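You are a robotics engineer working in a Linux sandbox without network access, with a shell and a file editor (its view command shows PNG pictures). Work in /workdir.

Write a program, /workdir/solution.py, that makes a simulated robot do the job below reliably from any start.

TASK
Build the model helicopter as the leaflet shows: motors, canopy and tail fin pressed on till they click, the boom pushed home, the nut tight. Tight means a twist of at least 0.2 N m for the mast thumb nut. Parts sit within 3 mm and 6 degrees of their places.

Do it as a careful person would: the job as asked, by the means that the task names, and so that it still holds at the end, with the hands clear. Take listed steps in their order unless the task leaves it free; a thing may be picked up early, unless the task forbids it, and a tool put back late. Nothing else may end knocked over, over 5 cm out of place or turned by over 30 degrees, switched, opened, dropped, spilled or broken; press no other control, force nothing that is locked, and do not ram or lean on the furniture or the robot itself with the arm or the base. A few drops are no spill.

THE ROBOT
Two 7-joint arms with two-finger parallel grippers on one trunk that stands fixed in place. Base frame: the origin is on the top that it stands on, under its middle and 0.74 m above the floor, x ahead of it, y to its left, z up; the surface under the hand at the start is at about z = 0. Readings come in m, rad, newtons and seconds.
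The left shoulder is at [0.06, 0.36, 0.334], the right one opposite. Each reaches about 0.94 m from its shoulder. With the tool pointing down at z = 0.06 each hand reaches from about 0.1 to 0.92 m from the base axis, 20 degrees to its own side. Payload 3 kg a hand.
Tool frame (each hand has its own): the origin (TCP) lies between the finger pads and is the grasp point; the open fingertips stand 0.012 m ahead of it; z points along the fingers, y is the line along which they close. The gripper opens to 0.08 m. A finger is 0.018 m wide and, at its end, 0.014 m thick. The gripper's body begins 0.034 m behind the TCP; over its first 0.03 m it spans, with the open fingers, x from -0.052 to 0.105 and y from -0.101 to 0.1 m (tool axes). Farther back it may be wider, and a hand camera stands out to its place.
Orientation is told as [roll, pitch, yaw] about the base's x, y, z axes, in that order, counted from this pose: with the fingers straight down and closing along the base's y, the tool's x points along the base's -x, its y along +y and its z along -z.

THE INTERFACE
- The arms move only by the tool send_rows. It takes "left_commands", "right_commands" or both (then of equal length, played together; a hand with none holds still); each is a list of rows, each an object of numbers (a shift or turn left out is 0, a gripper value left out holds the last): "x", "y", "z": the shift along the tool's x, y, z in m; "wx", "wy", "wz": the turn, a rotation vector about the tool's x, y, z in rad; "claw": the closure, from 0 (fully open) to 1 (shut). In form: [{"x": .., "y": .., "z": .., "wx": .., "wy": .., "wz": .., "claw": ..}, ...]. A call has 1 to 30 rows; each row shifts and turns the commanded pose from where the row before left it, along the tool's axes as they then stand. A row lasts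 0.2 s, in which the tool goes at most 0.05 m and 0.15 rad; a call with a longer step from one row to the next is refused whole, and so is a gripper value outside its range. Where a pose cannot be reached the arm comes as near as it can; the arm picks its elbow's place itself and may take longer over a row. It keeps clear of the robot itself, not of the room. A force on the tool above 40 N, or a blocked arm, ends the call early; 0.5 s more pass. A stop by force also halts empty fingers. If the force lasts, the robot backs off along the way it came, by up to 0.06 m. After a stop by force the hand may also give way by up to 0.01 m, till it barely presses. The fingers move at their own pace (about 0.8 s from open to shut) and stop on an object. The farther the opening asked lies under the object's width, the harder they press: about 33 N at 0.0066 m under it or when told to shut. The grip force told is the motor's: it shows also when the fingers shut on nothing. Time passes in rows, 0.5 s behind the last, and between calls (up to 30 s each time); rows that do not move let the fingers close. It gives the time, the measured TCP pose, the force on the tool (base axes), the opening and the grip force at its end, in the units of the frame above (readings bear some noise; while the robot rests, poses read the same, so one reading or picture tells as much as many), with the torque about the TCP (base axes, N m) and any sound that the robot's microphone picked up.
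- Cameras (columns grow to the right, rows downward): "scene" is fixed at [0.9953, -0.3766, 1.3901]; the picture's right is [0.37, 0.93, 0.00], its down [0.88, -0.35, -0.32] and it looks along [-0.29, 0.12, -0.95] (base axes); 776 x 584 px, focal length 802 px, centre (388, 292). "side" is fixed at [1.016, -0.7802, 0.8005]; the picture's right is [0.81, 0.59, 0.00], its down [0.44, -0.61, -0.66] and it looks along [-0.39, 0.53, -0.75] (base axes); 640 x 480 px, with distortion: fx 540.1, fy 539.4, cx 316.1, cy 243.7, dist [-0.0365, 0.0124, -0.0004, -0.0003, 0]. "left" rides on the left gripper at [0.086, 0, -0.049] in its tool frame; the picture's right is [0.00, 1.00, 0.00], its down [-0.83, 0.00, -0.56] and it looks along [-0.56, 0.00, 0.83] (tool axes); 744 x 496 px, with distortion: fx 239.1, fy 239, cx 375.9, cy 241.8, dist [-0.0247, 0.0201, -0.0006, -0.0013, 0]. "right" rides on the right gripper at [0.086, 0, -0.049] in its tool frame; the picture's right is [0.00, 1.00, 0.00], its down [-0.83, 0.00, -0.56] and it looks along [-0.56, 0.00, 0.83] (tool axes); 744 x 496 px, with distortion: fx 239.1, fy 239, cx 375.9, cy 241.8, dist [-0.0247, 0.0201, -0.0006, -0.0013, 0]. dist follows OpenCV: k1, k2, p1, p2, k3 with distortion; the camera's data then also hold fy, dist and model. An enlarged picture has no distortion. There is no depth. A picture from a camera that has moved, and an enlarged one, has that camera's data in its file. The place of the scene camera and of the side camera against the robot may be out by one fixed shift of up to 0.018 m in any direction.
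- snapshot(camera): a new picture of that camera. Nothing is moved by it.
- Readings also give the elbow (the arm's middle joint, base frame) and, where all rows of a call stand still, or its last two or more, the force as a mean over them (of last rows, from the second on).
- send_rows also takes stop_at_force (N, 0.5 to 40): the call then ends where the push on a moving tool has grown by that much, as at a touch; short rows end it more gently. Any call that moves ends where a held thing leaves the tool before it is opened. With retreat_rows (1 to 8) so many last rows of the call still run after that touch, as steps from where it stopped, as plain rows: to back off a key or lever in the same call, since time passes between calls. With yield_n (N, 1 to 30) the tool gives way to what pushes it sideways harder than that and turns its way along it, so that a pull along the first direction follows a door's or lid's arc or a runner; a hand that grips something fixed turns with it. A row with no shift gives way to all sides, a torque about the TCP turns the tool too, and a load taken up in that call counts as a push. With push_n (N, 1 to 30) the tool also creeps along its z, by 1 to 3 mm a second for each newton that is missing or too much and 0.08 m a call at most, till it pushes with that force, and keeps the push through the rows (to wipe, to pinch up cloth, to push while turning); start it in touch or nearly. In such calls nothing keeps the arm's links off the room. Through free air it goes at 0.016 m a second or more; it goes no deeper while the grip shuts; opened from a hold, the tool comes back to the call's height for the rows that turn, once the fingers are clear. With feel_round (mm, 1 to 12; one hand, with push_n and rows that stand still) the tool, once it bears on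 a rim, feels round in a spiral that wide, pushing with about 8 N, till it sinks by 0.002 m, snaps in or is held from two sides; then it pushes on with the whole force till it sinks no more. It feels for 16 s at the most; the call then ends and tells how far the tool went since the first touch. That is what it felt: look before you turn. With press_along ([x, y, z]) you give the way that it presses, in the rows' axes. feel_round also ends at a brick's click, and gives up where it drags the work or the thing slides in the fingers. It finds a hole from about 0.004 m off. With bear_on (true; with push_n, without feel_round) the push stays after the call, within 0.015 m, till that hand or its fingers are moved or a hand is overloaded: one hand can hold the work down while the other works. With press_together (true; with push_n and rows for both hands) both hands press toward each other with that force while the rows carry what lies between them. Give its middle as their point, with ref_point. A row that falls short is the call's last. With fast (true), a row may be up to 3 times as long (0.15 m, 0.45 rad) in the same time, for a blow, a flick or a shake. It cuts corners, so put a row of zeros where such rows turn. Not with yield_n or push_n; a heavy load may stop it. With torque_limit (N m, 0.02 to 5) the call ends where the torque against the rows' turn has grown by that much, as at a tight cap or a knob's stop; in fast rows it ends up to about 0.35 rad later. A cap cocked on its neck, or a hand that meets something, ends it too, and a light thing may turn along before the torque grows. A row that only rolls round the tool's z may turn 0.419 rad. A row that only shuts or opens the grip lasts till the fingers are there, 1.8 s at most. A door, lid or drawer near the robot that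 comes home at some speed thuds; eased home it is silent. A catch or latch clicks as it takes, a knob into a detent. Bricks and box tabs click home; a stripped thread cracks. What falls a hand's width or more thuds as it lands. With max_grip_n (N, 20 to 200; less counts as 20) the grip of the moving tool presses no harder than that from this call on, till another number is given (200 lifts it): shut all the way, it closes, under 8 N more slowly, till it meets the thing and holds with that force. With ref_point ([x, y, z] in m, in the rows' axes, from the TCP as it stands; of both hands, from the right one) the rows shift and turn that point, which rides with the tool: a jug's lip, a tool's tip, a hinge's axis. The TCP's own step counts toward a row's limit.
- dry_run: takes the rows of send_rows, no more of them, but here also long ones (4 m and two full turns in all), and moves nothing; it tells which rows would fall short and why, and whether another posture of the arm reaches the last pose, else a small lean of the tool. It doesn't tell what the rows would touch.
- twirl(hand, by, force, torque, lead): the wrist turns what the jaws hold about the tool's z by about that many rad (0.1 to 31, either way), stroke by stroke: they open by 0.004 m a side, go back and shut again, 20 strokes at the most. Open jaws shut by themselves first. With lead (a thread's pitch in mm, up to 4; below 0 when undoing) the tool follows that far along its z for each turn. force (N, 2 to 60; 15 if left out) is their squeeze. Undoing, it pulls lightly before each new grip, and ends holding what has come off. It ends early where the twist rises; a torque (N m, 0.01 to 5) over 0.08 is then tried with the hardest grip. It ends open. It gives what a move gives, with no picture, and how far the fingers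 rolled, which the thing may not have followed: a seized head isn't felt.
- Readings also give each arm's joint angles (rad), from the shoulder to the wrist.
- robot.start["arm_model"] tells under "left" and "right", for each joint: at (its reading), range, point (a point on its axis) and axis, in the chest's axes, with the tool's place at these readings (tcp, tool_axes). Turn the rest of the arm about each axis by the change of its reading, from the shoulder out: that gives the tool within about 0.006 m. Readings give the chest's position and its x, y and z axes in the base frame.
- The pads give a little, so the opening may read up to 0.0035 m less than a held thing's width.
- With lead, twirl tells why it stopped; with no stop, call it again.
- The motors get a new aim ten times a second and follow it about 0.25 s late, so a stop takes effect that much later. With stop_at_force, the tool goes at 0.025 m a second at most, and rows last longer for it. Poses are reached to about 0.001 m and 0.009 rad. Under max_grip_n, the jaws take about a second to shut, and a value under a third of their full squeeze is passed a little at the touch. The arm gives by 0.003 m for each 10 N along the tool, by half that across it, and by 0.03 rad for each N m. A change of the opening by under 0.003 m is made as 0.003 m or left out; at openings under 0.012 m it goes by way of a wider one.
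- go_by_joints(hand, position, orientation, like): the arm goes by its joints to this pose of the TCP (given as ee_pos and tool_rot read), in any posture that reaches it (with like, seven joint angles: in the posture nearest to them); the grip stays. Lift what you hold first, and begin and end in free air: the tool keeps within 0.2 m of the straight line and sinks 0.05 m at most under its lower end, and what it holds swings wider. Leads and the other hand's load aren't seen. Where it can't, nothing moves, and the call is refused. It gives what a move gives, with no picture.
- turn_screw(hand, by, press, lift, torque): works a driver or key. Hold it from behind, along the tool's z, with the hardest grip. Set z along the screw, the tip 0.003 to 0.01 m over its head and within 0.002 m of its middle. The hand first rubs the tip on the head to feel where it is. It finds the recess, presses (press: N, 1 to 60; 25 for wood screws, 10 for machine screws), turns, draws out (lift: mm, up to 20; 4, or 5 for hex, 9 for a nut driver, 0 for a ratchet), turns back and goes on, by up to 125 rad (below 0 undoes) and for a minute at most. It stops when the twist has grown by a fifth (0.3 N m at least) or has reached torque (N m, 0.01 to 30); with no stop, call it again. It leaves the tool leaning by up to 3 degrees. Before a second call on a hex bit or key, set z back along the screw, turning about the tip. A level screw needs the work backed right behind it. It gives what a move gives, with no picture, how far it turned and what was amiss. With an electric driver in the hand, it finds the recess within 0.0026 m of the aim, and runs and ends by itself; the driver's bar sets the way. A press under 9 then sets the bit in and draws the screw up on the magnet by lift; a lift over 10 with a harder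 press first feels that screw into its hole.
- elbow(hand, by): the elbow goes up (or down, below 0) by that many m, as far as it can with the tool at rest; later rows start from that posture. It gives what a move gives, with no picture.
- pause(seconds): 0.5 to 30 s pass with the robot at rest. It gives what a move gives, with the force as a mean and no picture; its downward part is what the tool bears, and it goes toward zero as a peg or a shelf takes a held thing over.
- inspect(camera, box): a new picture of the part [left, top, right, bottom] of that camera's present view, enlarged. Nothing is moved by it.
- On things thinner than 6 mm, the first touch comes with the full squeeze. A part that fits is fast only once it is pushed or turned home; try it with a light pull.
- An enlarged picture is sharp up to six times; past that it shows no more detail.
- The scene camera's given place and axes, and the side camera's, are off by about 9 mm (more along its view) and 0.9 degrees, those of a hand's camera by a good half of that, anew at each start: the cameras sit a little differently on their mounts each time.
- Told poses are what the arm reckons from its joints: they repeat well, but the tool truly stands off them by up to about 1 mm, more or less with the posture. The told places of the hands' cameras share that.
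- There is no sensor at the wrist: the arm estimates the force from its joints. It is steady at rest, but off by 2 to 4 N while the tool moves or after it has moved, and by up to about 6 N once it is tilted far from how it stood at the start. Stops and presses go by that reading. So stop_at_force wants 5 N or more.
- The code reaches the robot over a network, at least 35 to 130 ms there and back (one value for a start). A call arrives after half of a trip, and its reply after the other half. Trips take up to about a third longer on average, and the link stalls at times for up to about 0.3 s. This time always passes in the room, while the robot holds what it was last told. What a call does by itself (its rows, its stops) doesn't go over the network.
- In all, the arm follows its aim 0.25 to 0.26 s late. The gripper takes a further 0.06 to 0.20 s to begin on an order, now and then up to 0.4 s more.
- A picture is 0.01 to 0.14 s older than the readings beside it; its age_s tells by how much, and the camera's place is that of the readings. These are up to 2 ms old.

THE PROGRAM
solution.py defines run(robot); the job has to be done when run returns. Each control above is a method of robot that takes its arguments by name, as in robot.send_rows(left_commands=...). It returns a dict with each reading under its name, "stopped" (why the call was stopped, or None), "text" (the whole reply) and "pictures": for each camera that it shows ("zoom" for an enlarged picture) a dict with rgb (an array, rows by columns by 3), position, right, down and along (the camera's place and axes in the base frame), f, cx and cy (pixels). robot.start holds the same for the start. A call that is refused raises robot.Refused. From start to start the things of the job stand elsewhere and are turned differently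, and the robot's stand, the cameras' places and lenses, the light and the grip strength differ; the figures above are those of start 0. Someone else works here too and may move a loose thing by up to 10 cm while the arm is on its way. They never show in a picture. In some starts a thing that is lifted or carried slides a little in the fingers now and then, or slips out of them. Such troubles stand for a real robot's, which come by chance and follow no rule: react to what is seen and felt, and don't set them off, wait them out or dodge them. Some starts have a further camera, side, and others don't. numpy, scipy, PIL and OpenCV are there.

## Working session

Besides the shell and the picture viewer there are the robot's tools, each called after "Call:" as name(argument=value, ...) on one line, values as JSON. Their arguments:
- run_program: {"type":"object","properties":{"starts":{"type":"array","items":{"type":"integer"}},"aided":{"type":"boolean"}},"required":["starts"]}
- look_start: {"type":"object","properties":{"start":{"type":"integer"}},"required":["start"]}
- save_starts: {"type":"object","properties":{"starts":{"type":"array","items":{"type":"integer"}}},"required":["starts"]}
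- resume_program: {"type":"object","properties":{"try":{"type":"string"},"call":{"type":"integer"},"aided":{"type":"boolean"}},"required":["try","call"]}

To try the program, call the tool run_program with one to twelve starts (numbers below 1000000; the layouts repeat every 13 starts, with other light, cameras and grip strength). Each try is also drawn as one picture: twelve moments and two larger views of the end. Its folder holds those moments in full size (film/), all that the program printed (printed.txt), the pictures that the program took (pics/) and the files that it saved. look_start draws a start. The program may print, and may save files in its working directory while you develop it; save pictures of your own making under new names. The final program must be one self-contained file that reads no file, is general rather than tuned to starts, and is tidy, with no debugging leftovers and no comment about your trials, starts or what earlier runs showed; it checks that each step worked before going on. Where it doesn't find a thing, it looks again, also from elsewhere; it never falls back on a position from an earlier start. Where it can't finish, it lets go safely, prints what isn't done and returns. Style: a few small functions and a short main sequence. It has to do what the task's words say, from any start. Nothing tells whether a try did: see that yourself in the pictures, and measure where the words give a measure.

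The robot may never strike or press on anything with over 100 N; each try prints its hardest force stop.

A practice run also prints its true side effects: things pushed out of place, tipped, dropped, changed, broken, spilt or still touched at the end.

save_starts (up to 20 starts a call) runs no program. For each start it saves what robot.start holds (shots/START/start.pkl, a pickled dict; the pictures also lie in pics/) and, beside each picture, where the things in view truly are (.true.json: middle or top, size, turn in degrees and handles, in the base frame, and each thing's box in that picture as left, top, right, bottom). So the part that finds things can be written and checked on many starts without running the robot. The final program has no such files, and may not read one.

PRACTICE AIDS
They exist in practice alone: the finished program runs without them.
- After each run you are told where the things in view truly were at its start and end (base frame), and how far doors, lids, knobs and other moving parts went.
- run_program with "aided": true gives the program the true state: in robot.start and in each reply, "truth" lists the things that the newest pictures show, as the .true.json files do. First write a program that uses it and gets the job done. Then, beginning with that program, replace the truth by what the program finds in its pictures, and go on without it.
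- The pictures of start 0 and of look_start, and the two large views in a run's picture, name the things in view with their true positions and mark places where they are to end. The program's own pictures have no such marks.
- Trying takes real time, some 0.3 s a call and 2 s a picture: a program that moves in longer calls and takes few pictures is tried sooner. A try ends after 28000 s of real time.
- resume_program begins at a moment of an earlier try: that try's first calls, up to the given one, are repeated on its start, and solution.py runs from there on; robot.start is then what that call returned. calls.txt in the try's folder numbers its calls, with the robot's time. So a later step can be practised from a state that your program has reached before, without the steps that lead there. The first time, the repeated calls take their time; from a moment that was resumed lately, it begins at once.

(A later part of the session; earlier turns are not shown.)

```bash
cd /workdir && cat src/f_work.py
```

```text
# ---------------------------------------------------------------- looking closely

def measure(arm, what, bodies, pose, pivot, reach, spans, doubt, blockers=()):
    """Looks at the bodies within reach of a pivot and corrects their pose; spans and doubt are in the pivot's axes."""
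    shape = Shape([apply(inv(pivot) @ pose, body) for body in bodies], max(0.5, min(reach / 50, 2)), reach)
    picture = arm.look(apply(pivot, shape.points), max(spans[:3]) + 2)
    picture.blockers += blockers
    found, share = match([(picture, shape)], pivot, spans, doubt)
    if share < 0.25:
        raise Trouble(f'the {what} is not where it was')
    return found @ inv(pivot) @ pose, picture


def load_of(arm):
    return [(PARTS[arm.part], arm.pose @ arm.held)] if arm.part else []


def locate_part(bench, arm, name, point, turn=10):
    """Corrects the pose of a loose part by a look around a point; turn is how far its rim may have gone round."""
    spans = (10, 10, 0, 0, 0, turn * bool(PARTS[name].period))
    bench.loose[name], _ = measure(arm, name, PARTS[name].bodies, bench.loose[name], frame(point), 70, spans,
                                   (5, 5, 0.3, 0.02, 0.02, turn))


def glance(bench, name):
    """Finds from nearby which way a small part is turned."""
    part, (x, y, z) = PARTS[name], bench.loose[name][:3, 3]
    arm = bench.nearest_arm((x, y))
    bench.travel(arm, grip_pose((x + 20, y, 130), 180, 15))
    locate_part(bench, arm, name, (x, y, z), np.radians(part.period / 2) * part.radius)


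def locate_model(bench, arm, point, reach, without=None):
    """Corrects the pose of the helicopter by a look around a point: widely, or closely after that."""
    spans, doubt = ((12, 12, 0, 0, 0, 8), (5, 5, 0.5, 0.02, 0.02, 3)) if reach > 50 else (
        (2, 2, 0, 0, 0, 0), (1, 1, 0.02, 0.02, 0.02, 0.02))
    blockers = load_of(arm) + ([(PARTS[without], bench.poses()[without])] if without else [])
    pose, _ = measure(arm, 'helicopter', bench.model(without), bench.loose['chassis'], frame(point), reach, spans, doubt,
                      blockers)
    bench.loose['chassis'] = pose


def locate_load(arm):
    """Corrects the pose of the carried part against the tool, as it may have slid between the pads."""
    part, pads = PARTS[arm.part], level(*arm.pose[:3, 3], heading_of(arm.pose))
    pose, picture = measure(arm, arm.part, part.bodies, arm.pose @ arm.held, pads, 110 if arm.part == 'boom' else 70,
                            (14, 0, 14, 0, 8, 4 * bool(part.period)), (2, 0.2, 1.5, 0.3, 2, 2))
    arm.held = inv(picture.tool) @ pose


def check(bench, step):
    """Makes sure by sight that a part sits in its place."""
    arm, part = bench.nearest_arm(bench.poses()[step.name][:2, 3]), PARTS[step.name]
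    turn = yaw_of(inv(step.seat) @ bench.fitted[step.name])
    seat = bench.fitted[step.name] = step.seat @ level(yaw=round(turn / (part.period or 1)) * (part.period or 1))
    middle = apply(bench.loose['chassis'] @ seat, part.points.mean(0))
    bench.travel(arm, grip_pose((middle[0] - 35, middle[1], 250), 180, 0))
    locate_model(bench, arm, apply(bench.loose['chassis'], (0, 0, 40)), 130, step.name)
    expected, along = bench.loose['chassis'] @ seat, np.abs(step.way)
    pose, _ = measure(arm, step.name, part.bodies, expected, expected, 200, (*(2 + 8 * along), 0, 0, 14 * bool(part.period)),
                      (*(0.4 + 3 * along), 0.5, 0.5, 5 if part.period else 0.02), [(Shape(bench.model(step.name), 20), bench.loose['chassis'])])
    miss = inv(expected) @ pose
    bench.fitted[step.name] = seat @ miss
    if step.press and not step.clicks and -miss[:3, 3] @ step.way > 0.9:
        bench.home.discard(step.name)
        raise Trouble(f'the {step.name} is not home')
    if norm(miss[:3, 3]) > 2.7 or norm(turn_of(miss)) > 5:
        raise Trouble(f'the {step.name} does not sit right')
    bench.fitted[step.name] = seat


# ---------------------------------------------------------------- handling

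def approach(bench, arm, name, grip, opening):
    """Brings the hand to a pose against a part, corrected by a close look."""
    bench.travel(arm, level(z=45) @ bench.poses()[name] @ grip)
    arm.open_to(opening)
    point = (bench.poses()[name] @ grip)[:3, 3]
    if name in bench.loose:
        locate_part(bench, arm, name, point)
    else:
        locate_model(bench, arm, point, 100)
    goal = bench.poses()[name] @ grip
    arm.move(level(z=40) @ goal)
    arm.move(level(z=2) @ goal, step=5, stop_at_force=10)
    arm.settle(goal)


def grasp(bench, arm, name, grip, **options):
    width = width_of(name, grip)
    approach(bench, arm, name, grip, width + 14)
    arm.open_to(0, **options)
    if not max(1, width - 4) < arm.opening < width + 2.5:
        raise Trouble(f'the fingers missed the {name}')


def take(bench, arm, name, grip):
    grasp(bench, arm, name, grip)
    arm.part, arm.held = name, inv(grip)
    del bench.loose[name]
    arm.move(level(z=30) @ arm.aim, step=10)


def release(arm):
    arm.part = None
    arm.open_to(arm.opening + 9)
    arm.move(level(z=30) @ arm.aim, step=10)


def put_down(bench, arm, step):
    """Stands the carried part on a free spot of the mat."""
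    spot = bench.free_spot(arm, step)
    bench.travel(arm, level(z=15) @ spot @ inv(arm.held))
    locate_load(arm)
    arm.move(level(z=8) @ spot @ inv(arm.held))
    arm.follow(spot @ inv(arm.held), step=1.5, stop_at_force=7)
    bench.loose[arm.part] = spot
    release(arm)


def steady(bench, step):
    """Has the other hand hold the helicopter still: by the fin against a twist, else down by its canopy."""
    for arm in set(bench.arms) - set(bench.workers(step)):
        if not arm.steadies:
            grasp(bench, arm, step.steady.name, bench.best_grip(step.steady, [arm])[1])
            arm.steadies = step.steady
        if step.steady is NOSE:
            arm.send([{}])
            arm.bear(DOWN, 24)


def let_go(bench):
    """Frees the hand that steadies the helicopter."""
    for arm in bench.arms:
        if arm.steadies:
            arm.send([{}])
            arm.relax()
            arm.steadies = None
            release(arm)
            arm.make_way()


def slide_on(arm, step, way, seated):
    """Slides the carried part from just before its entry toward its seat; tells how far short it has stopped."""
    def gap():
        return (seated[:3, 3] - arm.pose[:3, 3]) @ way

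    for goal, pace in ((max(step.depth - 7, 0), 1.2), (drop_of(step), 4)):
        if gap() > goal + 1 and arm.follow(frame(-way * goal) @ seated, step=pace, stop_at_force=9):
            break
    if gap() > drop_of(step) + min(step.slack, 4.5) and step.seat[:2, 3].any() and arm.opening > 1:
        arm.feel_in(way, 24 if step.name == 'boom' else 11)
    return gap()


def insert(bench, arm, step, seat):
    """Puts the carried part on the helicopter and lets go; where it is blocked, tries again a little aside."""
    way, width = bench.loose['chassis'][:3, :3] @ step.way, arm.opening

    def tool_at(gap):
        return frame(-way * gap) @ bench.loose['chassis'] @ seat @ inv(arm.held)

    entry = (bench.loose['chassis'] @ seat)[:3, 3] - way * step.depth
    bench.travel(arm, bench.viewpoint(arm, tool_at(step.depth + 12), entry, way))
    steady(bench, step)
    locate_model(bench, arm, entry * (1, 1, 0) + (0, 0, 50), 130)
    locate_model(bench, arm, (bench.loose['chassis'] @ seat)[:3, 3] - way * step.depth, 30)
    bench.travel(arm, tool_at(step.depth + 12))
    for k in range(7):
        locate_load(arm)
        aside = frame(Rotation.from_rotvec(way * k * 2.4).apply(unit(np.cross(way, (1, 1, 1)))) * 1.5 * bool(k))
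        arm.settle(aside @ tool_at(step.depth + 3), arm.held[:3, 3])
        gap = slide_on(arm, step, way, aside @ tool_at(0))
        if abs(arm.opening - width) > 2:
            raise Trouble(f'the {step.name} slipped out of the fingers')
        if gap < drop_of(step) + step.slack:
            bench.fitted[step.name] = frame(np.multiply(step.way, -max(0, gap - drop_of(step)))) @ seat
            return release(arm)
        arm.move(frame(-way * (step.depth + 12 - gap)) @ arm.aim, step=10)
    raise Trouble(f'the {step.name} does not go on')


def put_on(bench, step):
    """Takes a loose part to its seat, by way of a better place if it cannot be held as needed where it lies."""
    if PARTS[step.name].period and PARTS[step.name].radius < 50:
        glance(bench, step.name)
    plan = bench.plan(step)
    if not plan:
        arm, grip = bench.best_grip(step._replace(leans=(0, 20, 40), headings=(0, 90, 180, 270)), bench.arms)
        take(bench, arm, step.name, grip)
        put_down(bench, arm, step)
        plan = bench.plan(step)
    if not plan:
        raise Trouble(f'no grip gets the {step.name} to its place')
    arm, grip, seat = plan
    take(bench, arm, step.name, grip)
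    arm.clicked = False
    insert(bench, arm, step, seat)
    if step.clicks and arm.clicked:
        bench.home.add(step.name)


def press(bench, step):
    """Presses a part home with the fingertips."""
    place, opening = step.press
    steady(bench, step)
    arm, grip = bench.best_grip(step._replace(hold=place, leans=step.leans[:1] if step.steady else (35,)),
                                bench.workers(step), opening)
    approach(bench, arm, step.name, grip, opening)
    start = arm.aim
    arm.bear(bench.loose['chassis'][:3, :3] @ step.way, 33 if step.clicks else 27, 5 + step.slack + 14 * bool(step.steady))
    if arm.clicked or not step.clicks:
        bench.home.add(step.name)
    arm.move(start, level(z=40) @ start, step=10)
    if step.name not in bench.home:
        raise Trouble(f'the {step.name} does not click')


def tighten(bench, step):
    """Runs the nut down, then twists it with a hard grip till the wrist feels that it is tight."""
    arm, grip = bench.best_grip(step._replace(headings=(0, 90, 180, 270)), bench.workers(step))
    steady(bench, step)
    approach(bench, arm, step.name, grip, 36)
    start, lowest = arm.aim, (bench.loose['chassis'] @ step.seat @ grip)[2, 3]
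    for turns in (2, 4, 6, 8):
        arm.reply = arm.robot.twirl(hand=arm.side, by=4 * np.pi, lead=1.0, torque=0.2)
        arm.aim = arm.pose
        arm.settle(level(z=max(-turns, lowest - start[2, 3])) @ start)
        if start[2, 3] - turns < lowest - 1 or 'rose' in arm.reply['text']:
            break
    start = arm.aim
    for _ in range(16):
        slack = arm.twist()
        arm.open_to(0)
        stopped = arm.send([{'wz': 0.04}] * 30, torque_limit=0.3)
        twist = arm.twist() - slack
        arm.aim = arm.aim if stopped else arm.aim @ level(yaw=np.degrees(1.2))
        arm.open_to(34)
        arm.move(start)
        if twist > 0.25:
            bench.home.add(step.name)
            return arm.move(level(z=30) @ start)
    raise Trouble('the nut does not get tight')


# ---------------------------------------------------------------- the job

def fit(bench, step):
    if step.name not in bench.fitted:
        put_on(bench, step)
    if step.press and step.name not in bench.home:
        press(bench, step)
    if step.name == 'nut' and step.name not in bench.home:
        tighten(bench, step)
    let_go(bench)
    check(bench, step)


def free_hands(bench, step):
    """Gets both hands empty and out of the way."""
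    let_go(bench)
    for arm in bench.arms:
        if arm.part:
            arm.open_to(0)
        if arm.part and arm.opening > 1:
            put_down(bench, arm, step)
        elif arm.aim[2, 3] < 240:
            release(arm)
        arm.part = None
        arm.rise(300)


def persist(bench, step):
    """Does a step; after a failure, looks over the board again, each time from elsewhere, and tries anew."""
    for attempt, aside in enumerate((0, 0, 70, -70, 0, 40)):
        try:
            if attempt:
                free_hands(bench, step)
            if attempt or bench.pegs is None:
                bench.survey(PARTS if bench.pegs is None else ('chassis', step.name), aside)
            return fit(bench, step)
        except (Trouble, bench.refused) as trouble:
            reason = trouble
    raise Trouble(reason)


def run(robot):
    bench, left = Bench(robot), list(STEPS)
    try:
        for arm in bench.arms:
            arm.rise(330)
            arm.calibrate()
        while left:
            persist(bench, left[0])
            left.pop(0)
    except (Trouble, robot.Refused) as trouble:
        print(f'Not done: {", ".join(step.name for step in left)}; {trouble}.')
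        with contextlib.suppress(Trouble, robot.Refused):
            free_hands(bench, left[0])
```

```bash
cd /workdir && cat dev/dbg.py && cat dev/mk.sh dev/l.sh dev/r0.py dev/y1.py && cat dev/v.py && ls runs dev
```

```text
# ======== dev only
import pickle, time, traceback
np.set_printoptions(suppress=True, precision=2, linewidth=170)
def p6(T): return np.r_[T[:3, 3], turn_of(T)]
def draw(items, out, cols=4, sc=.6):
    ims = []
    for tag, pic, shape, pose in items:
        im = cv2.resize(pic.rgb.clip(0, 255).astype(np.uint8), None, fx=sc * 744 / pic.size[0], fy=sc * 744 / pic.size[0], interpolation=cv2.INTER_AREA)
        for u in pic.edges(shape, pose)[1] * sc * 744 / pic.size[0] - 0.5:
            cv2.circle(im, (int(u[0] * 16), int(u[1] * 16)), 9, (255, 0, 255), -1, cv2.LINE_AA, 4)
        cv2.putText(im, tag, (3, 14), 0, .5, (255, 255, 0), 1); ims.append(im)
    h = max(i.shape[0] for i in ims); w = max(i.shape[1] for i in ims)
    W = np.zeros((h * ((len(ims) + cols - 1) // cols), w * cols, 3), np.uint8)
    for k, i in enumerate(ims): W[(k // cols) * h:(k // cols) * h + i.shape[0], (k % cols) * w:(k % cols) * w + i.shape[1]] = i
    cv2.imwrite(out, W[..., ::-1])
LOG, NOW = [], dict(tag='', calls=0, step='', clock=0)
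NAMES = {'chassis': 'helicopter chassis', 'battery': 'flight battery', 'canopy': 'helicopter canopy', 'white gear': 'white main gear', 'grey gear': 'grey main gear',
         'sleeve': 'mast sleeve', 'boom': 'tail boom', 'fin': 'tail fin', 'nut': 'mast thumb nut'}
LINES, JOINTS = [], []
def say(*a):
    LINES.append(' '.join(map(str, ('%4d %4.0fs' % (NOW['calls'], NOW['clock']), *a))))
    if a[0] == 'TROUBLE' or str(a[0]).startswith('END'): print(LINES[-1][:110])
    if NOW.get('live'): open('log.txt', 'a').write(LINES[-1] + '\n')
    else: print(LINES[-1])
class Spy:
    def __init__(s, robot): s._r = robot; s.start = robot.start; s.Refused = robot.Refused
    def __getattr__(s, name):
        def call(**k):
            r = getattr(s._r, name)(**k); NOW['calls'] += 1; NOW['clock'] = r.get('clock', NOW['clock'])
            if 'truth' in r and r['truth']: NOW.setdefault('truth', {}).update({t['name']: t for t in r['truth']})
            side = k.get('hand') or ('left' if 'left_commands' in k else 'right')
            if name == 'send_rows': JOINTS.append((NOW['calls'], side, r[side + '_ee_pos'], r[side + '_tool_rot'], r[side + '_joint angles'], r[side + '_elbow'], 'leant' in r['text']))
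            extra = [l.replace('the force on the tool changed by as much as was asked', 'force').split('; the commanded')[0][:130] for l in r['text'].split('\n') if l.startswith(('heard', 'stopped', 'fingers', 'the right', 'the left'))]
            if NOW.get('all') and name == 'send_rows': say('      .', side, np.array(r[side + '_ee_pos']) * 1000, r[side + '_ft_force'])
            if name == 'dry_run':
                if 'every row is in reach' not in r['text']: say('   dry', side, r['text'][:150].replace('\n', ' '))
            elif extra or 'push_n' in k or 'torque_limit' in k:
                say('   ', name, side, {a: b for a, b in k.items() if a in ('push_n', 'stop_at_force', 'feel_round', 'torque_limit')}, np.array(r.get(side + '_ee_pos', 0)) * 1000, 'F', r.get(side + '_ft_force'), 'open', r.get(side + '_opening'), extra)
            return r
        return call
def hook(owner, name, after=None, before=None):
    old = getattr(owner, name) if owner else globals()[name]
    def new(*a, **k):
        if before: before(*a, **k)
        out = old(*a, **k)
        if after: after(out, *a, **k)
        return out
    setattr(owner, name, new) if owner else globals().__setitem__(name, new)
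def _m(out, views, expected, spans, doubt, step=2.0):
    import sys
    names = [f.name for f in traceback.extract_stack()[:-2] if f.name not in ('new', 'measure')]
    tag = names[-1].replace('locate_', '') + ':' + names[-2] + ' ' + NOW['step']
    say('  fit', len(LOG), tag, 'sh %.2f' % out[1], 'd', p6(inv(expected) @ out[0]), 'at', out[0][:3, 3])
    p, s = views[-1]
    e = dict(rgb=cv2.imencode('.jpg', p.rgb.clip(0, 255).astype(np.uint8), [cv2.IMWRITE_JPEG_QUALITY, 97, cv2.IMWRITE_JPEG_SAMPLING_FACTOR, cv2.IMWRITE_JPEG_SAMPLING_FACTOR_444])[1], f=p.f, cx=p.centre[0], cy=p.centre[1])
    f32 = lambda bs: [np.float32(b) for b in bs]
    rec = (f'{len(LOG)} {tag} {out[1]:.2f}', e, p.pose, getattr(p, 'tool', None), [(f32(b.bodies), T) for b, T in p.blockers], f32(s.bodies), s.radius, out[0], expected, spans, doubt)
    LOG.append(0)
    if NOW.get('live'): pickle.dump(rec, open('log.pkl', 'ab'))
hook(None, 'match', _m)
def _t(name):
    t = NOW.get('truth', {}).get(NAMES.get(name, name))
    return t and (t['centre'], t['yaw'], t['tilt'], t['foot_top_z'])
def _step(bench, step):
    NOW['step'] = step.name; say('=====', step.name)
    pickle.dump((NOW['calls'], state_of(bench)), open(f'state_{NOW["calls"]}.pkl', 'wb'))
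def state_of(b): return dict(loose=dict(b.loose), fitted=dict(b.fitted), home=set(b.home), board=b.board, pegs=b.pegs, arms=[dict(mount=a.mount, correction=a.correction, aim=a.aim, shoulder=a.shoulder, lens={k: v for k, v in a.lens.items() if k in ('f', 'cx', 'cy')}) for a in b.arms])
hook(None, 'fit', before=_step, after=lambda o, b, s: _t(s.name) and say('  TRUTH', _t(s.name), _t('chassis')))
hook(None, 'find', lambda o, v, p, *a: say('  find', [n for n in PARTS if PARTS[n] is p], '%.2f' % o[1], o[0] is not None and np.r_[o[0][:3, 3], yaw_of(o[0]), o[0][2, 2]]))
def _g(arm, pose, grip): return f'{arm.side} head {arm.heading(pose @ grip):.0f} lean {np.degrees(np.arccos(np.clip(-(pose @ grip)[2, 2], -1, 1))):.0f}'
hook(Bench, 'plan', lambda o, b, s: say('  plan', o and (_g(o[0], b.loose[s.name], o[1]), _g(o[0], b.loose['chassis'] @ o[2], o[1]))))
hook(Bench, 'best_grip', lambda o, b, s, *a: say('  grip', s.name, _g(o[0], b.poses()[s.name], o[1])))
hook(Bench, 'viewpoint', lambda o, b, arm, hover, *a: say('  view', apply(level(yaw=-heading_of(hover)), o[:3, 3] - hover[:3, 3])))
hook(Bench, 'free_spot', lambda o, *a: say('  spot', o[:3, 3], yaw_of(o)))
hook(None, 'slide_on', lambda o, arm, s, way, seated: say('  GAP %.1f' % (o - drop_of(s)), 'lateral', (arm.pose - seated)[:3, 3], 'F', arm.reply[arm.side + '_ft_force']))
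hook(None, 'grasp', lambda o, b, arm, n, g, **k: say('  held', n, '%.1f of %.1f' % (arm.opening, width_of(n, g)), arm.reply[arm.side + '_gripper_force']))
def _f(a): return a.side, a.pose[:3, 3], 'F', a.force - a.unloaded, 'aim', (a.aim - a.pose)[:3, 3]
hook(Arm, 'bear', lambda o, a, way, f, *r: say('  bear', f, *_f(a), a.clicked), lambda a, *r: say('  pre ', *_f(a)))
hook(Arm, 'relax', lambda o, a: say('  relaxed', *_f(a)), lambda a: say('  relax', *_f(a)))
hook(Arm, 'twist', lambda o, a: say('  twist %.2f' % o, _t('nut')))
_init = Trouble.__init__
Trouble.__init__ = lambda s, *a: (say('TROUBLE', *a), _init(s, *a))[1]
def resumed(robot, path):
    """A bench from a saved state, with the arms where they are now."""
    st = pickle.load(open('/workdir/runs/' + path + '.pkl', 'rb'))[1]
    reply = robot.pause(seconds=0.5); b = Bench.__new__(Bench)
    b.__dict__.update({k: v for k, v in st.items() if k != 'arms'}, refused=robot.Refused, arms=[])
    for side, a in zip(('left', 'right'), st['arms']):
        arm = Arm.__new__(Arm); arm.__dict__.update(a, robot=robot, side=side, reply=reply, least_heading=-75 if side == 'left' else 25, clicked=False, part=None, held=None, steadies=None)
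        arm.lens = dict(a['lens'], rgb=np.zeros((496, 744, 1), bool)); arm.parking = grip_pose((430, arm.shoulder[1] * 1.35 - 110, 340), 180, 0)
        arm.aim, arm.unloaded = arm.pose, arm.force; b.arms.append(arm)
    b.arms[1].other, b.arms[0].other = b.arms
    return b
_run = run
def run(robot):
    import resource
    t = time.time(); NOW['live'] = True
    try: _run(Spy(robot))
    finally: say('END real %.0f s cpu %.0f s mem %d' % (time.time() - t, time.process_time(), resource.getrusage(0).ru_maxrss // 1000)); pickle.dump(JOINTS, open('joints.pkl', 'wb'))
#!/bin/bash
# usage: mk.sh experiment.py
cd /workdir; cat src/a_geo.py src/b_models.py src/c_see.py src/d_arm.py src/e_plan.py src/f_work.py > dev/core.py; cat dev/core.py dev/dbg.py "$@" > solution.py; python3 -c "import ast;ast.parse(open('/workdir/solution.py').read())"
#!/bin/bash
# usage: l.sh run from to : compact log
awk -v a=${2:-0} -v b=${3:-99999} '$1>=a && $1<=b' /workdir/runs/$1/log.txt | grep -v "  find\|  view\|  pre " | sed 's/  */ /g; s/\[ /[/g; s/-0\. /0 /g; s/ 0\. / 0 /g; s/stopped in row/row/; s/send_rows //; s/ (right hand)//; s/ (left hand)//' | cut -c1-${4:-170}

import os, glob
def source(robot, src):
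    """(folder, call) of the moment that is resumed"""
    d = '%s_start%s' % (src, os.getcwd().split('start')[-1].split('_')[0].split('/')[0])
    rows = [l.split() for l in open(f'/workdir/runs/{d}/calls.txt') if l[0].isdigit() or l.strip()[:1].isdigit()]
    call = min(rows, key=lambda r: abs(float(r[1]) - robot.start['clock']))[0]
    return d, int(call), sorted(int(p.split('_')[-1][:-4]) for p in glob.glob(f'/workdir/runs/{d}/state_*.pkl'))
def _run(robot):
    d, call, states = source(robot, '022')
    b = resumed(robot, f'{d}/state_{[s for s in states if s > call][0]}')
    step = [s for s in STEPS if s.name in b.fitted][-1]; NOW['all'] = True; NOW['live'] = False
    say(d, call, step.name)
    try: press(b, step)
    except Trouble: pass
    NOW['all'] = False
    check(b, step)
# usage: v.py run idx... : draws logged fits
import sys
sys.argv, (d, *idx) = sys.argv[:1], sys.argv[1:]
exec(open('solution.py').read())
def entries(d):
    out = []
    f = open(d + '/log.pkl', 'rb')
    while f.peek(1):
        t, e, pose, tool, bl, bodies, radius, *rest = pickle.load(f); bodies = [np.float64(b) for b in bodies]; bl = [([np.float64(x) for x in b], T) for b, T in bl]
        out.append((t, e, pose, tool, bl, bodies, radius, rest))
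    return out
def build(en):
    t, e, pose, tool, bl, bodies, radius, rest = en
    p = Picture(dict(e, rgb=cv2.imdecode(e['rgb'], 1)), pose, [(Shape(b, 20), T) for b, T in bl]); p.tool = tool
    return (t, p, Shape(bodies, max(.5, min(radius / 50, 2)), radius + .01), *rest)
if idx:
    E = entries('runs/' + d)
    if not idx[0].lstrip('-').isdigit(): idx = [k for k, e in enumerate(E) if all(w in e[0] for w in idx)]
    items = [build(E[int(k)])[:4] for k in idx]
    n = len(items); draw(items, 'm.png', cols=2 if n <= 4 else 3 if n <= 9 else 4, sc=1 if n <= 4 else .75 if n <= 9 else .6)
dev:
c1.py
c2.py
c3.py
c4.py
c5.py
c6.py
c7.py
c8.py
c9.py
core.py
dbg.py
e1.py
e2.py
e3.py
e4.py
e5.py
ed.py
geo.py
l.sh
lib.py
mk.sh
mont.py
p_ch.pkl
p_ch2.pkl
p_f.pkl
r0.py
s1.py
s2.py
s3.py
s4.py
s5.py
s6.py
s7.py
show.py
t1.py
t2.py
t3.py
v.py
x0.py
x1.py
x10.py
x11.py
x12.py
x2.py
x3.py
x4.py
x5.py
x6.py
x7.py
x8.py
x9.py
y1.py

runs:
002_start3
003_start3
004_start3
005_start3
006_start3
007_start3
008_start3
009_start3
010_start3
011_start3
012_start3
013_start3
014_start3
015_start3
016_start3
017_start3
018_start3
019_start3
020_start0
020_start1
020_start10
020_start11
020_start2
020_start3
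020_start4
020_start5
020_start6
020_start7
020_start8
020_start9
021_start0
021_start3
022_start0
022_start1
022_start3
022_start8
023_start3
024_start0
024_start1
024_start2
024_start3
024_start4
024_start8
```

View /workdir/start0/pics/000_scene.png

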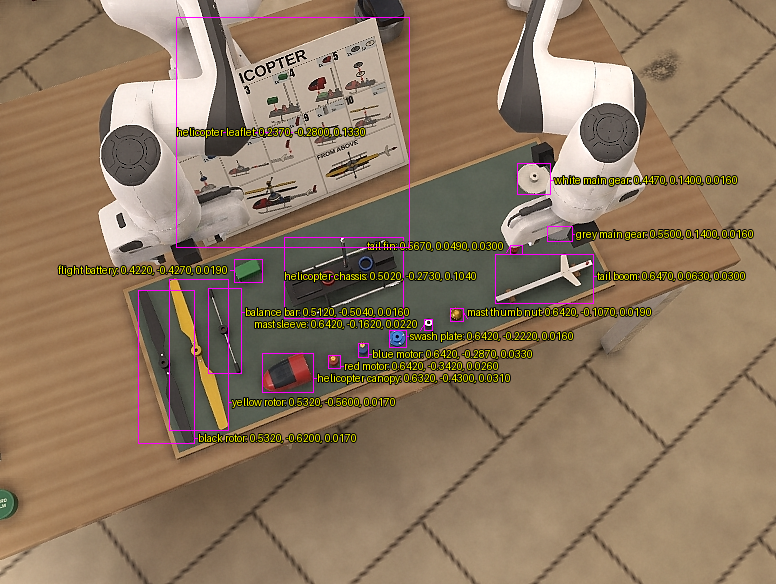

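```bash
cd /workdir && grep -n "=====\|TROUBLE" runs/024_start4/log.txt | cut -c1-120 | tr '\n' ';' | sed 's/  */ /g'; echo; grep -n "find" runs/024_start4/log.txt | head -16 | cut -c1-150; ls runs/024_start4 | head -30 | tr '\n' ' '
```

```text
19: 30 24s ===== red motor;36: 74 102s ===== blue motor;53: 115 153s ===== battery;76: 159 209s ===== canopy;93: 199 254s ===== white gear;105: 221 288s ===== grey gear;117: 252 337s ===== swash plate;121: 258 346s TROUBLE the swash plate is not where it was;131: 276 363s ===== swash plate;144: 306 407s ===== boom;162: 356 468s TROUBLE the helicopter is not where it was;172: 382 495s ===== boom;180: 403 525s TROUBLE the helicopter is not where it was;190: 427 550s ===== boom;198: 447 579s TROUBLE the helicopter is not where it was;208: 474 606s ===== boom;216: 496 637s TROUBLE the helicopter is not where it was;226: 521 663s ===== boom;234: 543 693s TROUBLE the helicopter is not where it was;244: 568 719s ===== boom;252: 593 752s TROUBLE the helicopter is not where it was;253: 593 752s TROUBLE the helicopter is not where it was;
4:  30   24s   find [] 0.62 [ 559.09 -205.43    8.86   91.06    1.  ]
5:  30   24s   find ['black rotor'] 0.56 [ 596.33 -563.63    8.86    0.97    1.  ]
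6:  30   24s   find ['yellow rotor'] 0.60 [ 595.15 -503.26    8.86    1.34    1.  ]
7:  30   24s   find ['boom'] 0.68 [705.92  28.14   8.87  91.2    1.  ]
8:  30   24s   find ['canopy'] 0.58 [ 691.95 -329.52    8.86   90.39    1.  ]
9:  30   24s   find ['white gear'] 0.75 [496.36 195.72   8.88   0.     1.  ]
10:  30   24s   find ['grey gear'] 0.82 [598.41 197.26   8.87   0.     1.  ]
11:  30   24s   find ['balance bar'] 0.65 [ 574.4  -447.05    8.86    1.36    1.  ]
12:  30   24s   find ['battery'] 0.72 [ 481.74 -372.22    8.86   93.47    1.  ]
13:  30   24s   find ['swash plate'] 0.67 [ 698.51 -162.7     8.86   -2.52    1.  ]
14:  30   24s   find ['blue motor'] 0.63 [ 700.31 -227.58    8.86    0.      1.  ]
15:  30   24s   find ['red motor'] 0.59 [ 700.4  -283.07    8.86    0.      1.  ]
16:  30   24s   find ['nut'] 0.46 [697.02 -47.58   8.86   0.     1.  ]
17:  30   24s   find ['fin'] 0.60 [618.46 100.49   8.87  93.43   1.  ]
18:  30   24s   find ['sleeve'] 0.69 [ 697.72 -102.98    8.86    0.      1.  ]
122: 276  363s   find [] 0.65 [ 558.25 -202.01    9.86   89.07    1.  ]
calls.txt film film.png joints.pkl log.pkl log.txt pics printed.txt solution.py state_115.pkl state_159.pkl state_199.pkl state_221.pkl state_252.pkl state_276.pkl state_30.pkl state_306.pkl state_382.pkl state_427.pkl state_474.pkl state_521.pkl state_568.pkl state_74.pkl 
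```

```bash
cd /workdir && cat dev/s6.py dev/s4.py dev/s1.py dev/s2.py | head -120
```

```text
import sys
sys.argv, ks = sys.argv[:1], sys.argv[1:]
exec(open('dev/s4.py').read().split("if __name__")[0])
exec(open('dev/s5.py').read().split("exec(open('solution.py').read())")[1].split("if __name__")[0])
say = lambda *a: None
M = {}
hook(None, 'find', lambda o, v, p, *a: M.__setitem__(([n for n in PARTS if PARTS[n] is p] + ['chassis'])[0], o[1]))
for k in ks:
    t = time.time()
    try: b = bench_of(k)
    except Trouble as e: print(k, e); continue
    S = pickle.load(open(f'runs/020_start{k}/S.pkl', 'rb')); tr = S['truth2'] + S['truth']
    out = []
    for n, p in PARTS.items():
        T = true_pose(tr, n); d = inv(T) @ b.loose[n]; per = p.period or 1e-9
        out.append('%s %.2f %.1f/%.0f' % (n[:3] + n.split()[-1][:1], M[n], norm(d[:3, 3]), (yaw_of(d) + per / 2) % per - per / 2))
    print(k, '%.0fs' % (time.time() - t), ' | '.join(out))
import sys, time, pickle
exec(open('solution.py').read())
class Fake:
    Refused = Exception
    def __init__(s, k): s.start = pickle.load(open(f'shots/{k}/start.pkl', 'rb'))
    def dry_run(s, **k): return dict(text='every row is in reach')
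def bench_of(k):
    S = pickle.load(open(f'runs/020_start{k}/S.pkl', 'rb')); b = Bench(Fake(k))
    for arm in b.arms:
        arm.make_way = lambda: None
        arm.overview = lambda x, y, a=arm: TopView([Picture(d, p) for d, p, _ in S['tiles'][a.side]], (x - 250, y - 380), (500, 760))
    b.survey(PARTS); return b
if __name__ == '__main__':
  for k in sys.argv[1:]:
    t = time.time(); b = bench_of(k); print('survey %.0fs' % (time.time() - t))
    for st in STEPS:
        t = time.time(); print(st.name); pl = b.plan(st)
        if not pl:
            arm, grip = b.best_grip(st._replace(leans=(0, 20, 40), headings=(0, 90, 180, 270)), b.arms)
            arm.aim = b.loose.pop(st.name) @ grip; arm.part, arm.held = st.name, inv(grip); arm.reply = dict(arm.reply, **{arm.side + '_opening': .044})
            b.loose[st.name] = b.free_spot(arm, st); arm.part = None; pl = b.plan(st)
        arm, grip, seat = pl; del b.loose[st.name]; arm.part, arm.held = st.name, inv(grip); arm.reply = dict(arm.reply, **{arm.side + '_opening': width_of(st.name, grip) / 1000})
        way = b.loose['chassis'][:3, :3] @ st.way; T = b.loose['chassis'] @ seat
        b.viewpoint(arm, frame(-way * (st.depth + 12)) @ T @ grip, T[:3, 3] - way * st.depth, way); arm.part = None
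        if st.steady: b.best_grip(st.steady, [a for a in b.arms if a not in b.workers(st)])
        b.fitted[st.name] = seat
        if st.press: b.best_grip(st._replace(hold=st.press[0], leans=st.leans[:1] if st.steady else (20, 30)), b.workers(st), st.press[1])
        print('        width %.1f  %.1fs' % (width_of(st.name, grip), time.time() - t))
import sys, glob; sys.path.insert(0, 'dev')
from core import *
exec(open('dev/dbg.py').read())
def stitch(tiles, y):
    eye = tiles[0].pose[:3, 3]; scale = 0.55
    size = (round(760 / scale), round(500 / scale))
    pose = frame(eye) @ level(yaw=90) @ frame(turn=(180, 0, 0))
    f = (eye[2] - 9) / scale
    cx, cy = (eye[1] - (y - 380)) / scale, (eye[0] - 310) / scale
    u, v = np.meshgrid(np.arange(size[0]) + .5, np.arange(size[1]) + .5)
    pts = apply(pose, np.dstack([(u - cx) / f, (v - cy) / f, np.ones_like(u)]) * 300)
    rgb = np.zeros((size[1], size[0], 3), np.uint8)
    for t in sorted(tiles, key=lambda t: t.f):
        px = t.project(pts); ok = ((px > 1) & (px < t.size - 1)).all(2)
        new = t.sample(t.rgb, px).astype(float); both = ok & rgb.any(2)
        gain = np.median(rgb[both] / (new[both] + .5), axis=0) if both.sum() > 100 else 1
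        rgb[ok] = (new * gain).clip(0, 255)[ok]
    return Picture(dict(rgb=rgb, f=f, cx=cx, cy=cy), pose)
def load(d):
    S = pickle.load(open(d + '/S.pkl', 'rb'))
    return S, [stitch([Picture(a, p) for a, p, _ in S['tiles'][s]], y) for s, y in (('right', -380), ('left', 160))]
if __name__ == '__main__':
    ims = []
    for k in sys.argv[1:]:
        S, pics = load(f'runs/020_start{k}')
        print([t[0]['f'] for t in S['tiles']['left']])
        ims.append(np.hstack([cv2.resize(p.rgb, None, fx=.55, fy=.55, interpolation=cv2.INTER_AREA) for p in pics]))
    cv2.imwrite('m.png', np.vstack(ims)[..., ::-1])
from s1 import *
NAMES = {'chassis': 'helicopter chassis', 'battery': 'flight battery', 'canopy': 'helicopter canopy', 'white gear': 'white main gear', 'grey gear': 'grey main gear',
         'sleeve': 'mast sleeve', 'boom': 'tail boom', 'fin': 'tail fin', 'nut': 'mast thumb nut', 'board': 'helicopter project board'}
OFF = {'chassis': 11, 'canopy': 42, 'boom': -95, 'fin': -6}
def true_pose(tr, name):
    t = [t for t in tr if t['name'] == NAMES.get(name, name)]
    if not t: return None
    t = t[0]
    return level(1000 * t['centre'][0], 1000 * t['centre'][1], 1000 * t['foot_top_z'][0], t['yaw'] + (90 if name == 'balance bar' else 0)) @ level(OFF.get(name, 0))
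PAINT = {'chassis': [0], 'red motor': [1], 'blue motor': [1], 'battery': [0], 'canopy': [0], 'white gear': [2], 'grey gear': [2], 'swash plate': [2], 'sleeve': [0], 'black rotor': [4, 5], 'yellow rotor': [4, 5], 'balance bar': [3, 4], 'boom': [0], 'fin': [0, 1], 'nut': [0, 1]}
if __name__ == '__main__':
    ims = []; st = {}
    for k in range(12):
        S, pics = load(f'runs/020_start{k}')
        ims.append(np.hstack([cv2.resize(p.rgb, None, fx=.27, fy=.27, interpolation=cv2.INTER_AREA) for p in pics]))
        tr = S['truth2'] + S['truth']
        B = true_pose(tr, 'chassis') @ level(30, -30)
        for p in pics:
            px = p.project(apply(B, grid((390, 140, 0), 10))); px = px[((px > 0) & (px < p.size - 1)).all(1)].astype(int)
            mat = np.median(p.rgb[px[:, 1], px[:, 0]], axis=0); st.setdefault('mat', []).append(mat)
            for n, idx in PAINT.items():
                T = true_pose(tr, n)
                pts = np.concatenate([(b := BODIES[n][i].reshape(-1, 3)).mean(0) * .3 + .7 * b for i in idx])
                if n == 'sleeve': pts = disc(5, 26).reshape(-1, 3)
                px = p.project(apply(T, pts))
                if not ((px > 0) & (px < p.size - 1)).all(): continue
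                px = px.astype(int); c = np.log((p.rgb[px[:, 1], px[:, 0]] + 8.) / (mat + 8))
                st.setdefault(n, []).append(np.c_[c.mean(1), c[:, 0] - c[:, 1], c[:, 2] - c[:, 1]])
    print('mat', np.array(st.pop('mat')).astype(int).tolist())
    for n, v in st.items():
        m = np.array([np.median(a, axis=0) for a in v]); a = np.concatenate(v)
        print(n.ljust(14), 'med', np.median(m, 0), 'min', m.min(0), 'max', m.max(0), 'p15', np.percentile(a, 15, axis=0), 'p85', np.percentile(a, 85, axis=0))
    cv2.imwrite('m.png', np.vstack([np.hstack(ims[i:i + 2]) for i in range(0, 12, 2)])[..., ::-1])
```

```bash
cd /workdir && dev/l.sh 024_start4 252 380 170; sed -n 122,130p runs/024_start4/log.txt | cut -c1-120; python3 dev/v.py 024_start4 boom >/dev/null; python3 - <<'E'
import cv2
im=cv2.imread('/workdir/m.png'); print(im.shape)
E
```

```text
 252 337s fit 44 check:fit grey gear sh 0.58 d [-0.1 0.15 -0.87 -0.1 -0.12 0 ] at [558.09 -201.95 84.98]
 252 337s TRUTH ([0.559, -0.202, 0.092], 135.0, 0, [0.085, 0.099]) ([0.559, -0.213, 0.104], 89.0, 0, [0.009, 0.198])
 252 337s ===== swash plate
 254 340s fit 45 part:glance swash plate sh 0.83 d [0.63 0.14 0.1 0 0 3.85] at [699.14 -162.55 8.97]
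 255 340s plan ('right head 106 lean 42', 'right head 104 lean 42')
 258 346s fit 46 part:approach swash plate sh 0.01 d [6.08 -0.49 0 0. 0 0.78] at [705.22 -163.04 24.64]
 258 346s TROUBLE the swash plate is not where it was
 276 363s ===== swash plate
 280 373s fit 47 part:glance swash plate sh 0.83 d [-0.69 -0.3 0.05 0 0 1.36] at [664.47 -247.36 8.91]
 281 373s plan ('right head 132 lean 42', 'right head 134 lean 42')
 284 378s fit 48 part:approach swash plate sh 0.83 d [0.09 0.46 0.09 0 0. 0.66] at [664.56 -246.9 24.73]
 292 386s held swash plate 28.1 of 30.0 35.9
 295 390s fit 49 model:insert swash plate sh 0.78 d [-0.14 -0.2 0.08 0 0 -0.47] at [558.17 -202.15 50.08]
 296 390s fit 50 model:insert swash plate sh 0.90 d [0.41 -0.06 0 0 0 0 ] at [558.58 -202.21 198.93]
 298 392s fit 51 load:insert swash plate sh 0.71 d [-0.18 0.14 -0.44 0.03 -0.77 -0.54] at [558.32 -202.12 225.76]
 301 401s GAP 0.7 lateral [0 0.15 0.66] F [1.4, 0.2, -0.4]
 305 407s fit 52 model:check swash plate sh 0.74 d [-0.4 0.2 0.04 0 0 0.05] at [558.12 -202.05 49.97]
 306 407s fit 53 check:fit swash plate sh 0.74 d [-0.1 0.1 -1.07 0.02 -0.17 0.18] at [558.04 -202.13 98.6 ]
 306 407s TRUTH ([0.559, -0.202, 0.106], 88.0, 0, [0.099, 0.113]) ([0.559, -0.213, 0.104], 89.0, 0, [0.009, 0.198])
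 306 407s ===== boom
 309 412s plan ('left head 271 lean 15', 'left head 269 lean 16')
 312 417s fit 54 part:approach boom sh 0.61 d [-5.79 10.9 0.05 0 0 0 ] at [698.04 139.02 23.66]
 316 423s held boom 10.1 of 9.8 36.2
 319 426s grip canopy right head 89 lean 42
 322 431s fit 55 model:approach boom sh 0.70 d [0.69 -0.3 -0.38 0 0. 0.11] at [557.05 -277.02 63.62]
 327 439s held canopy 47.0 of 48.7 36.4
 333 444s bear 24 right [557. -277.4 63.8] F [-1.2 1.3 24.6] aim [-2.17 0.6 -8.65] False
 334 444s fit 56 model:insert boom sh 0.80 d [0.15 -0.11 0.04 0 0 -0.25] at [560.33 -115.19 50.04]
 335 444s fit 57 model:insert boom sh 0.44 d [-0.06 -0.01 0 0 0 0 ] at [560.56 -115.49 46.3 ]
 337 446s fit 58 load:insert boom sh 0.59 d [-1.36 0 2.1 -0.02 3.01 0.95] at [563.43 -1.64 62. ]
 346 456s GAP -9.2 lateral [-3.64 -9.09 1.61] F [0.2, 2.1, 0.5]
 352 461s bear 24 right [557.7 -280.5 62.4] F [-1.7 -2.2 25.4] aim [-3.42 2.8 -9.53] False
 353 461s grip boom left head 89 lean 1
 356 468s fit 59 model:approach boom sh 0.15 d [6.35 9.98 -0.11 0 0. -1.93] at [571.46 66.56 54.63]
 356 468s TROUBLE the helicopter is not where it was
 357 470s relax right [557.8 -280.2 62.3] F [-1. -1.9 25. ] aim [-3.52 2.5 -9.43]
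 360 472s relaxed right [555.8 -279.6 62.4] F [1.2 -1.2 -0.6] aim [0. 0 0.]
 276  363s   find [] 0.65 [ 558.25 -202.01    9.86   89.07    1.  ]
 276  363s   find ['black rotor'] 0.56 [ 596.33 -563.63    8.86    1.35    1.  ]
 276  363s   find ['yellow rotor'] 0.60 [ 595.15 -503.26    8.86    1.34    1.  ]
 276  363s   find ['boom'] 0.61 [705.92  28.14   8.87  91.2    1.  ]
 276  363s   find ['balance bar'] 0.63 [ 574.4  -447.05    8.86    0.68    1.  ]
 276  363s   find ['swash plate'] 0.66 [ 665.16 -247.06    8.86   86.01    1.  ]
 276  363s   find ['nut'] 0.59 [697.02 -47.58   8.86   0.     1.  ]
 276  363s   find ['fin'] 0.63 [618.31 101.99   8.87  92.19   1.  ]
 276  363s   find ['sleeve'] 0.65 [ 696.22 -101.98    8.86    0.      1.  ]
(1200, 1784, 3)
```

```bash
cd /workdir && grep -H "left the\|leaves\|slipped\|fingers\|thud" runs/02[1-4]_*/log.txt runs/02[1-4]_*/printed.txt 2>/dev/null | sed 's/  */ /g' | cut -c1-230 | head -30; echo; dev/l.sh 024_start1 440 560 150 | grep -n "=====\|load\|held\|GAP\|plan\|TROUBLE" | head -30
```

```text
runs/022_start1/log.txt: 42 68s send_rows right {} [ 563.2 -320.5 127.8] F [0.7, -2.4, 0.5] open 0.0 ['stopped in row 5 (right hand): the held thing left the tool']
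runs/022_start1/log.txt: 42 68s TROUBLE the right arm did not get where it should (stopped in row 5 (right hand): the held thing left the tool; the commanded pose is now the measured one)
runs/022_start1/log.txt: 299 405s TROUBLE the fingers missed the swash plate
runs/022_start8/log.txt: 176 234s send_rows right {} [ 610.1 -138.7 104.3] F [-0.3, -0.3, -0.6] open 0.01 ['stopped in row 4 (right hand): the held thing left the tool']
runs/022_start8/log.txt: 176 234s TROUBLE the right arm did not get where it should (stopped in row 4 (right hand): the held thing left the tool; the commanded pose is now the measured one)
runs/024_start2/log.txt: 231 308s send_rows left {} [575.8 -51.4 191.4] F [-1.5, -1.3, 1.3] open 0.0 ['heard: thud', 'stopped in row 8 (left hand): the held thing left the tool']
runs/024_start2/log.txt: 231 308s TROUBLE the left arm did not get where it should (stopped in row 8 (left hand): the held thing left the tool; the commanded pose is now the measured one)
runs/024_start3/log.txt: 83 123s send_rows right {} [ 661.2 -190. 139.9] F [-0.4, -0.1, 0.2] open 0.0 ['stopped in row 8 (right hand): the held thing left the tool']
runs/024_start3/log.txt: 83 123s TROUBLE the right arm did not get where it should (stopped in row 8 (right hand): the held thing left the tool; the commanded pose is now the measured one)
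runs/022_start1/printed.txt: 299 405s TROUBLE the fingers missed the swash plate

1: 440 597s GAP -0.3 lateral [-0.21 0.29 -0.33] F [-3.6, -2.8, 3.5]
5: 445 602s ===== sleeve
6: 446 602s plan ('right head 105 lean 42', 'right head 104 lean 42')
8: 456 618s held sleeve 12.2 of 13.0 32.8
11: 462 624s fit 78 load:insert sleeve sh 0.77 d [0.49 -0.16 1.13 0.1 0.25 -0.04] at [507.24 -247.98 234.03]
12: 469 635s GAP 0.1 lateral [0.02 0.17 0.09] F [0.7, -0.9, 2.4]
16: 474 641s ===== yellow rotor
17: 475 641s plan ('right head 61 lean 42', 'right head 149 lean 42')
19: 482 653s held yellow rotor 16.8 of 18.0 33.1
22: 488 661s fit 84 load:insert yellow rotor sh 0.28 d [14.68 0.58 -1.21 0.02 -1.54 2.34] at [493.83 -241.52 228.49]
23: 495 670s GAP -0.2 lateral [0.3 0.16 -0.23] F [0.0, -3.6, 3.5]
26: 500 676s TROUBLE the yellow rotor is not where it was
27: 516 690s ===== yellow rotor
30: 521 703s TROUBLE the yellow rotor is not where it was
31: 537 718s ===== yellow rotor
34: 542 728s TROUBLE the yellow rotor is not where it was
35: 558 741s ===== yellow rotor
```

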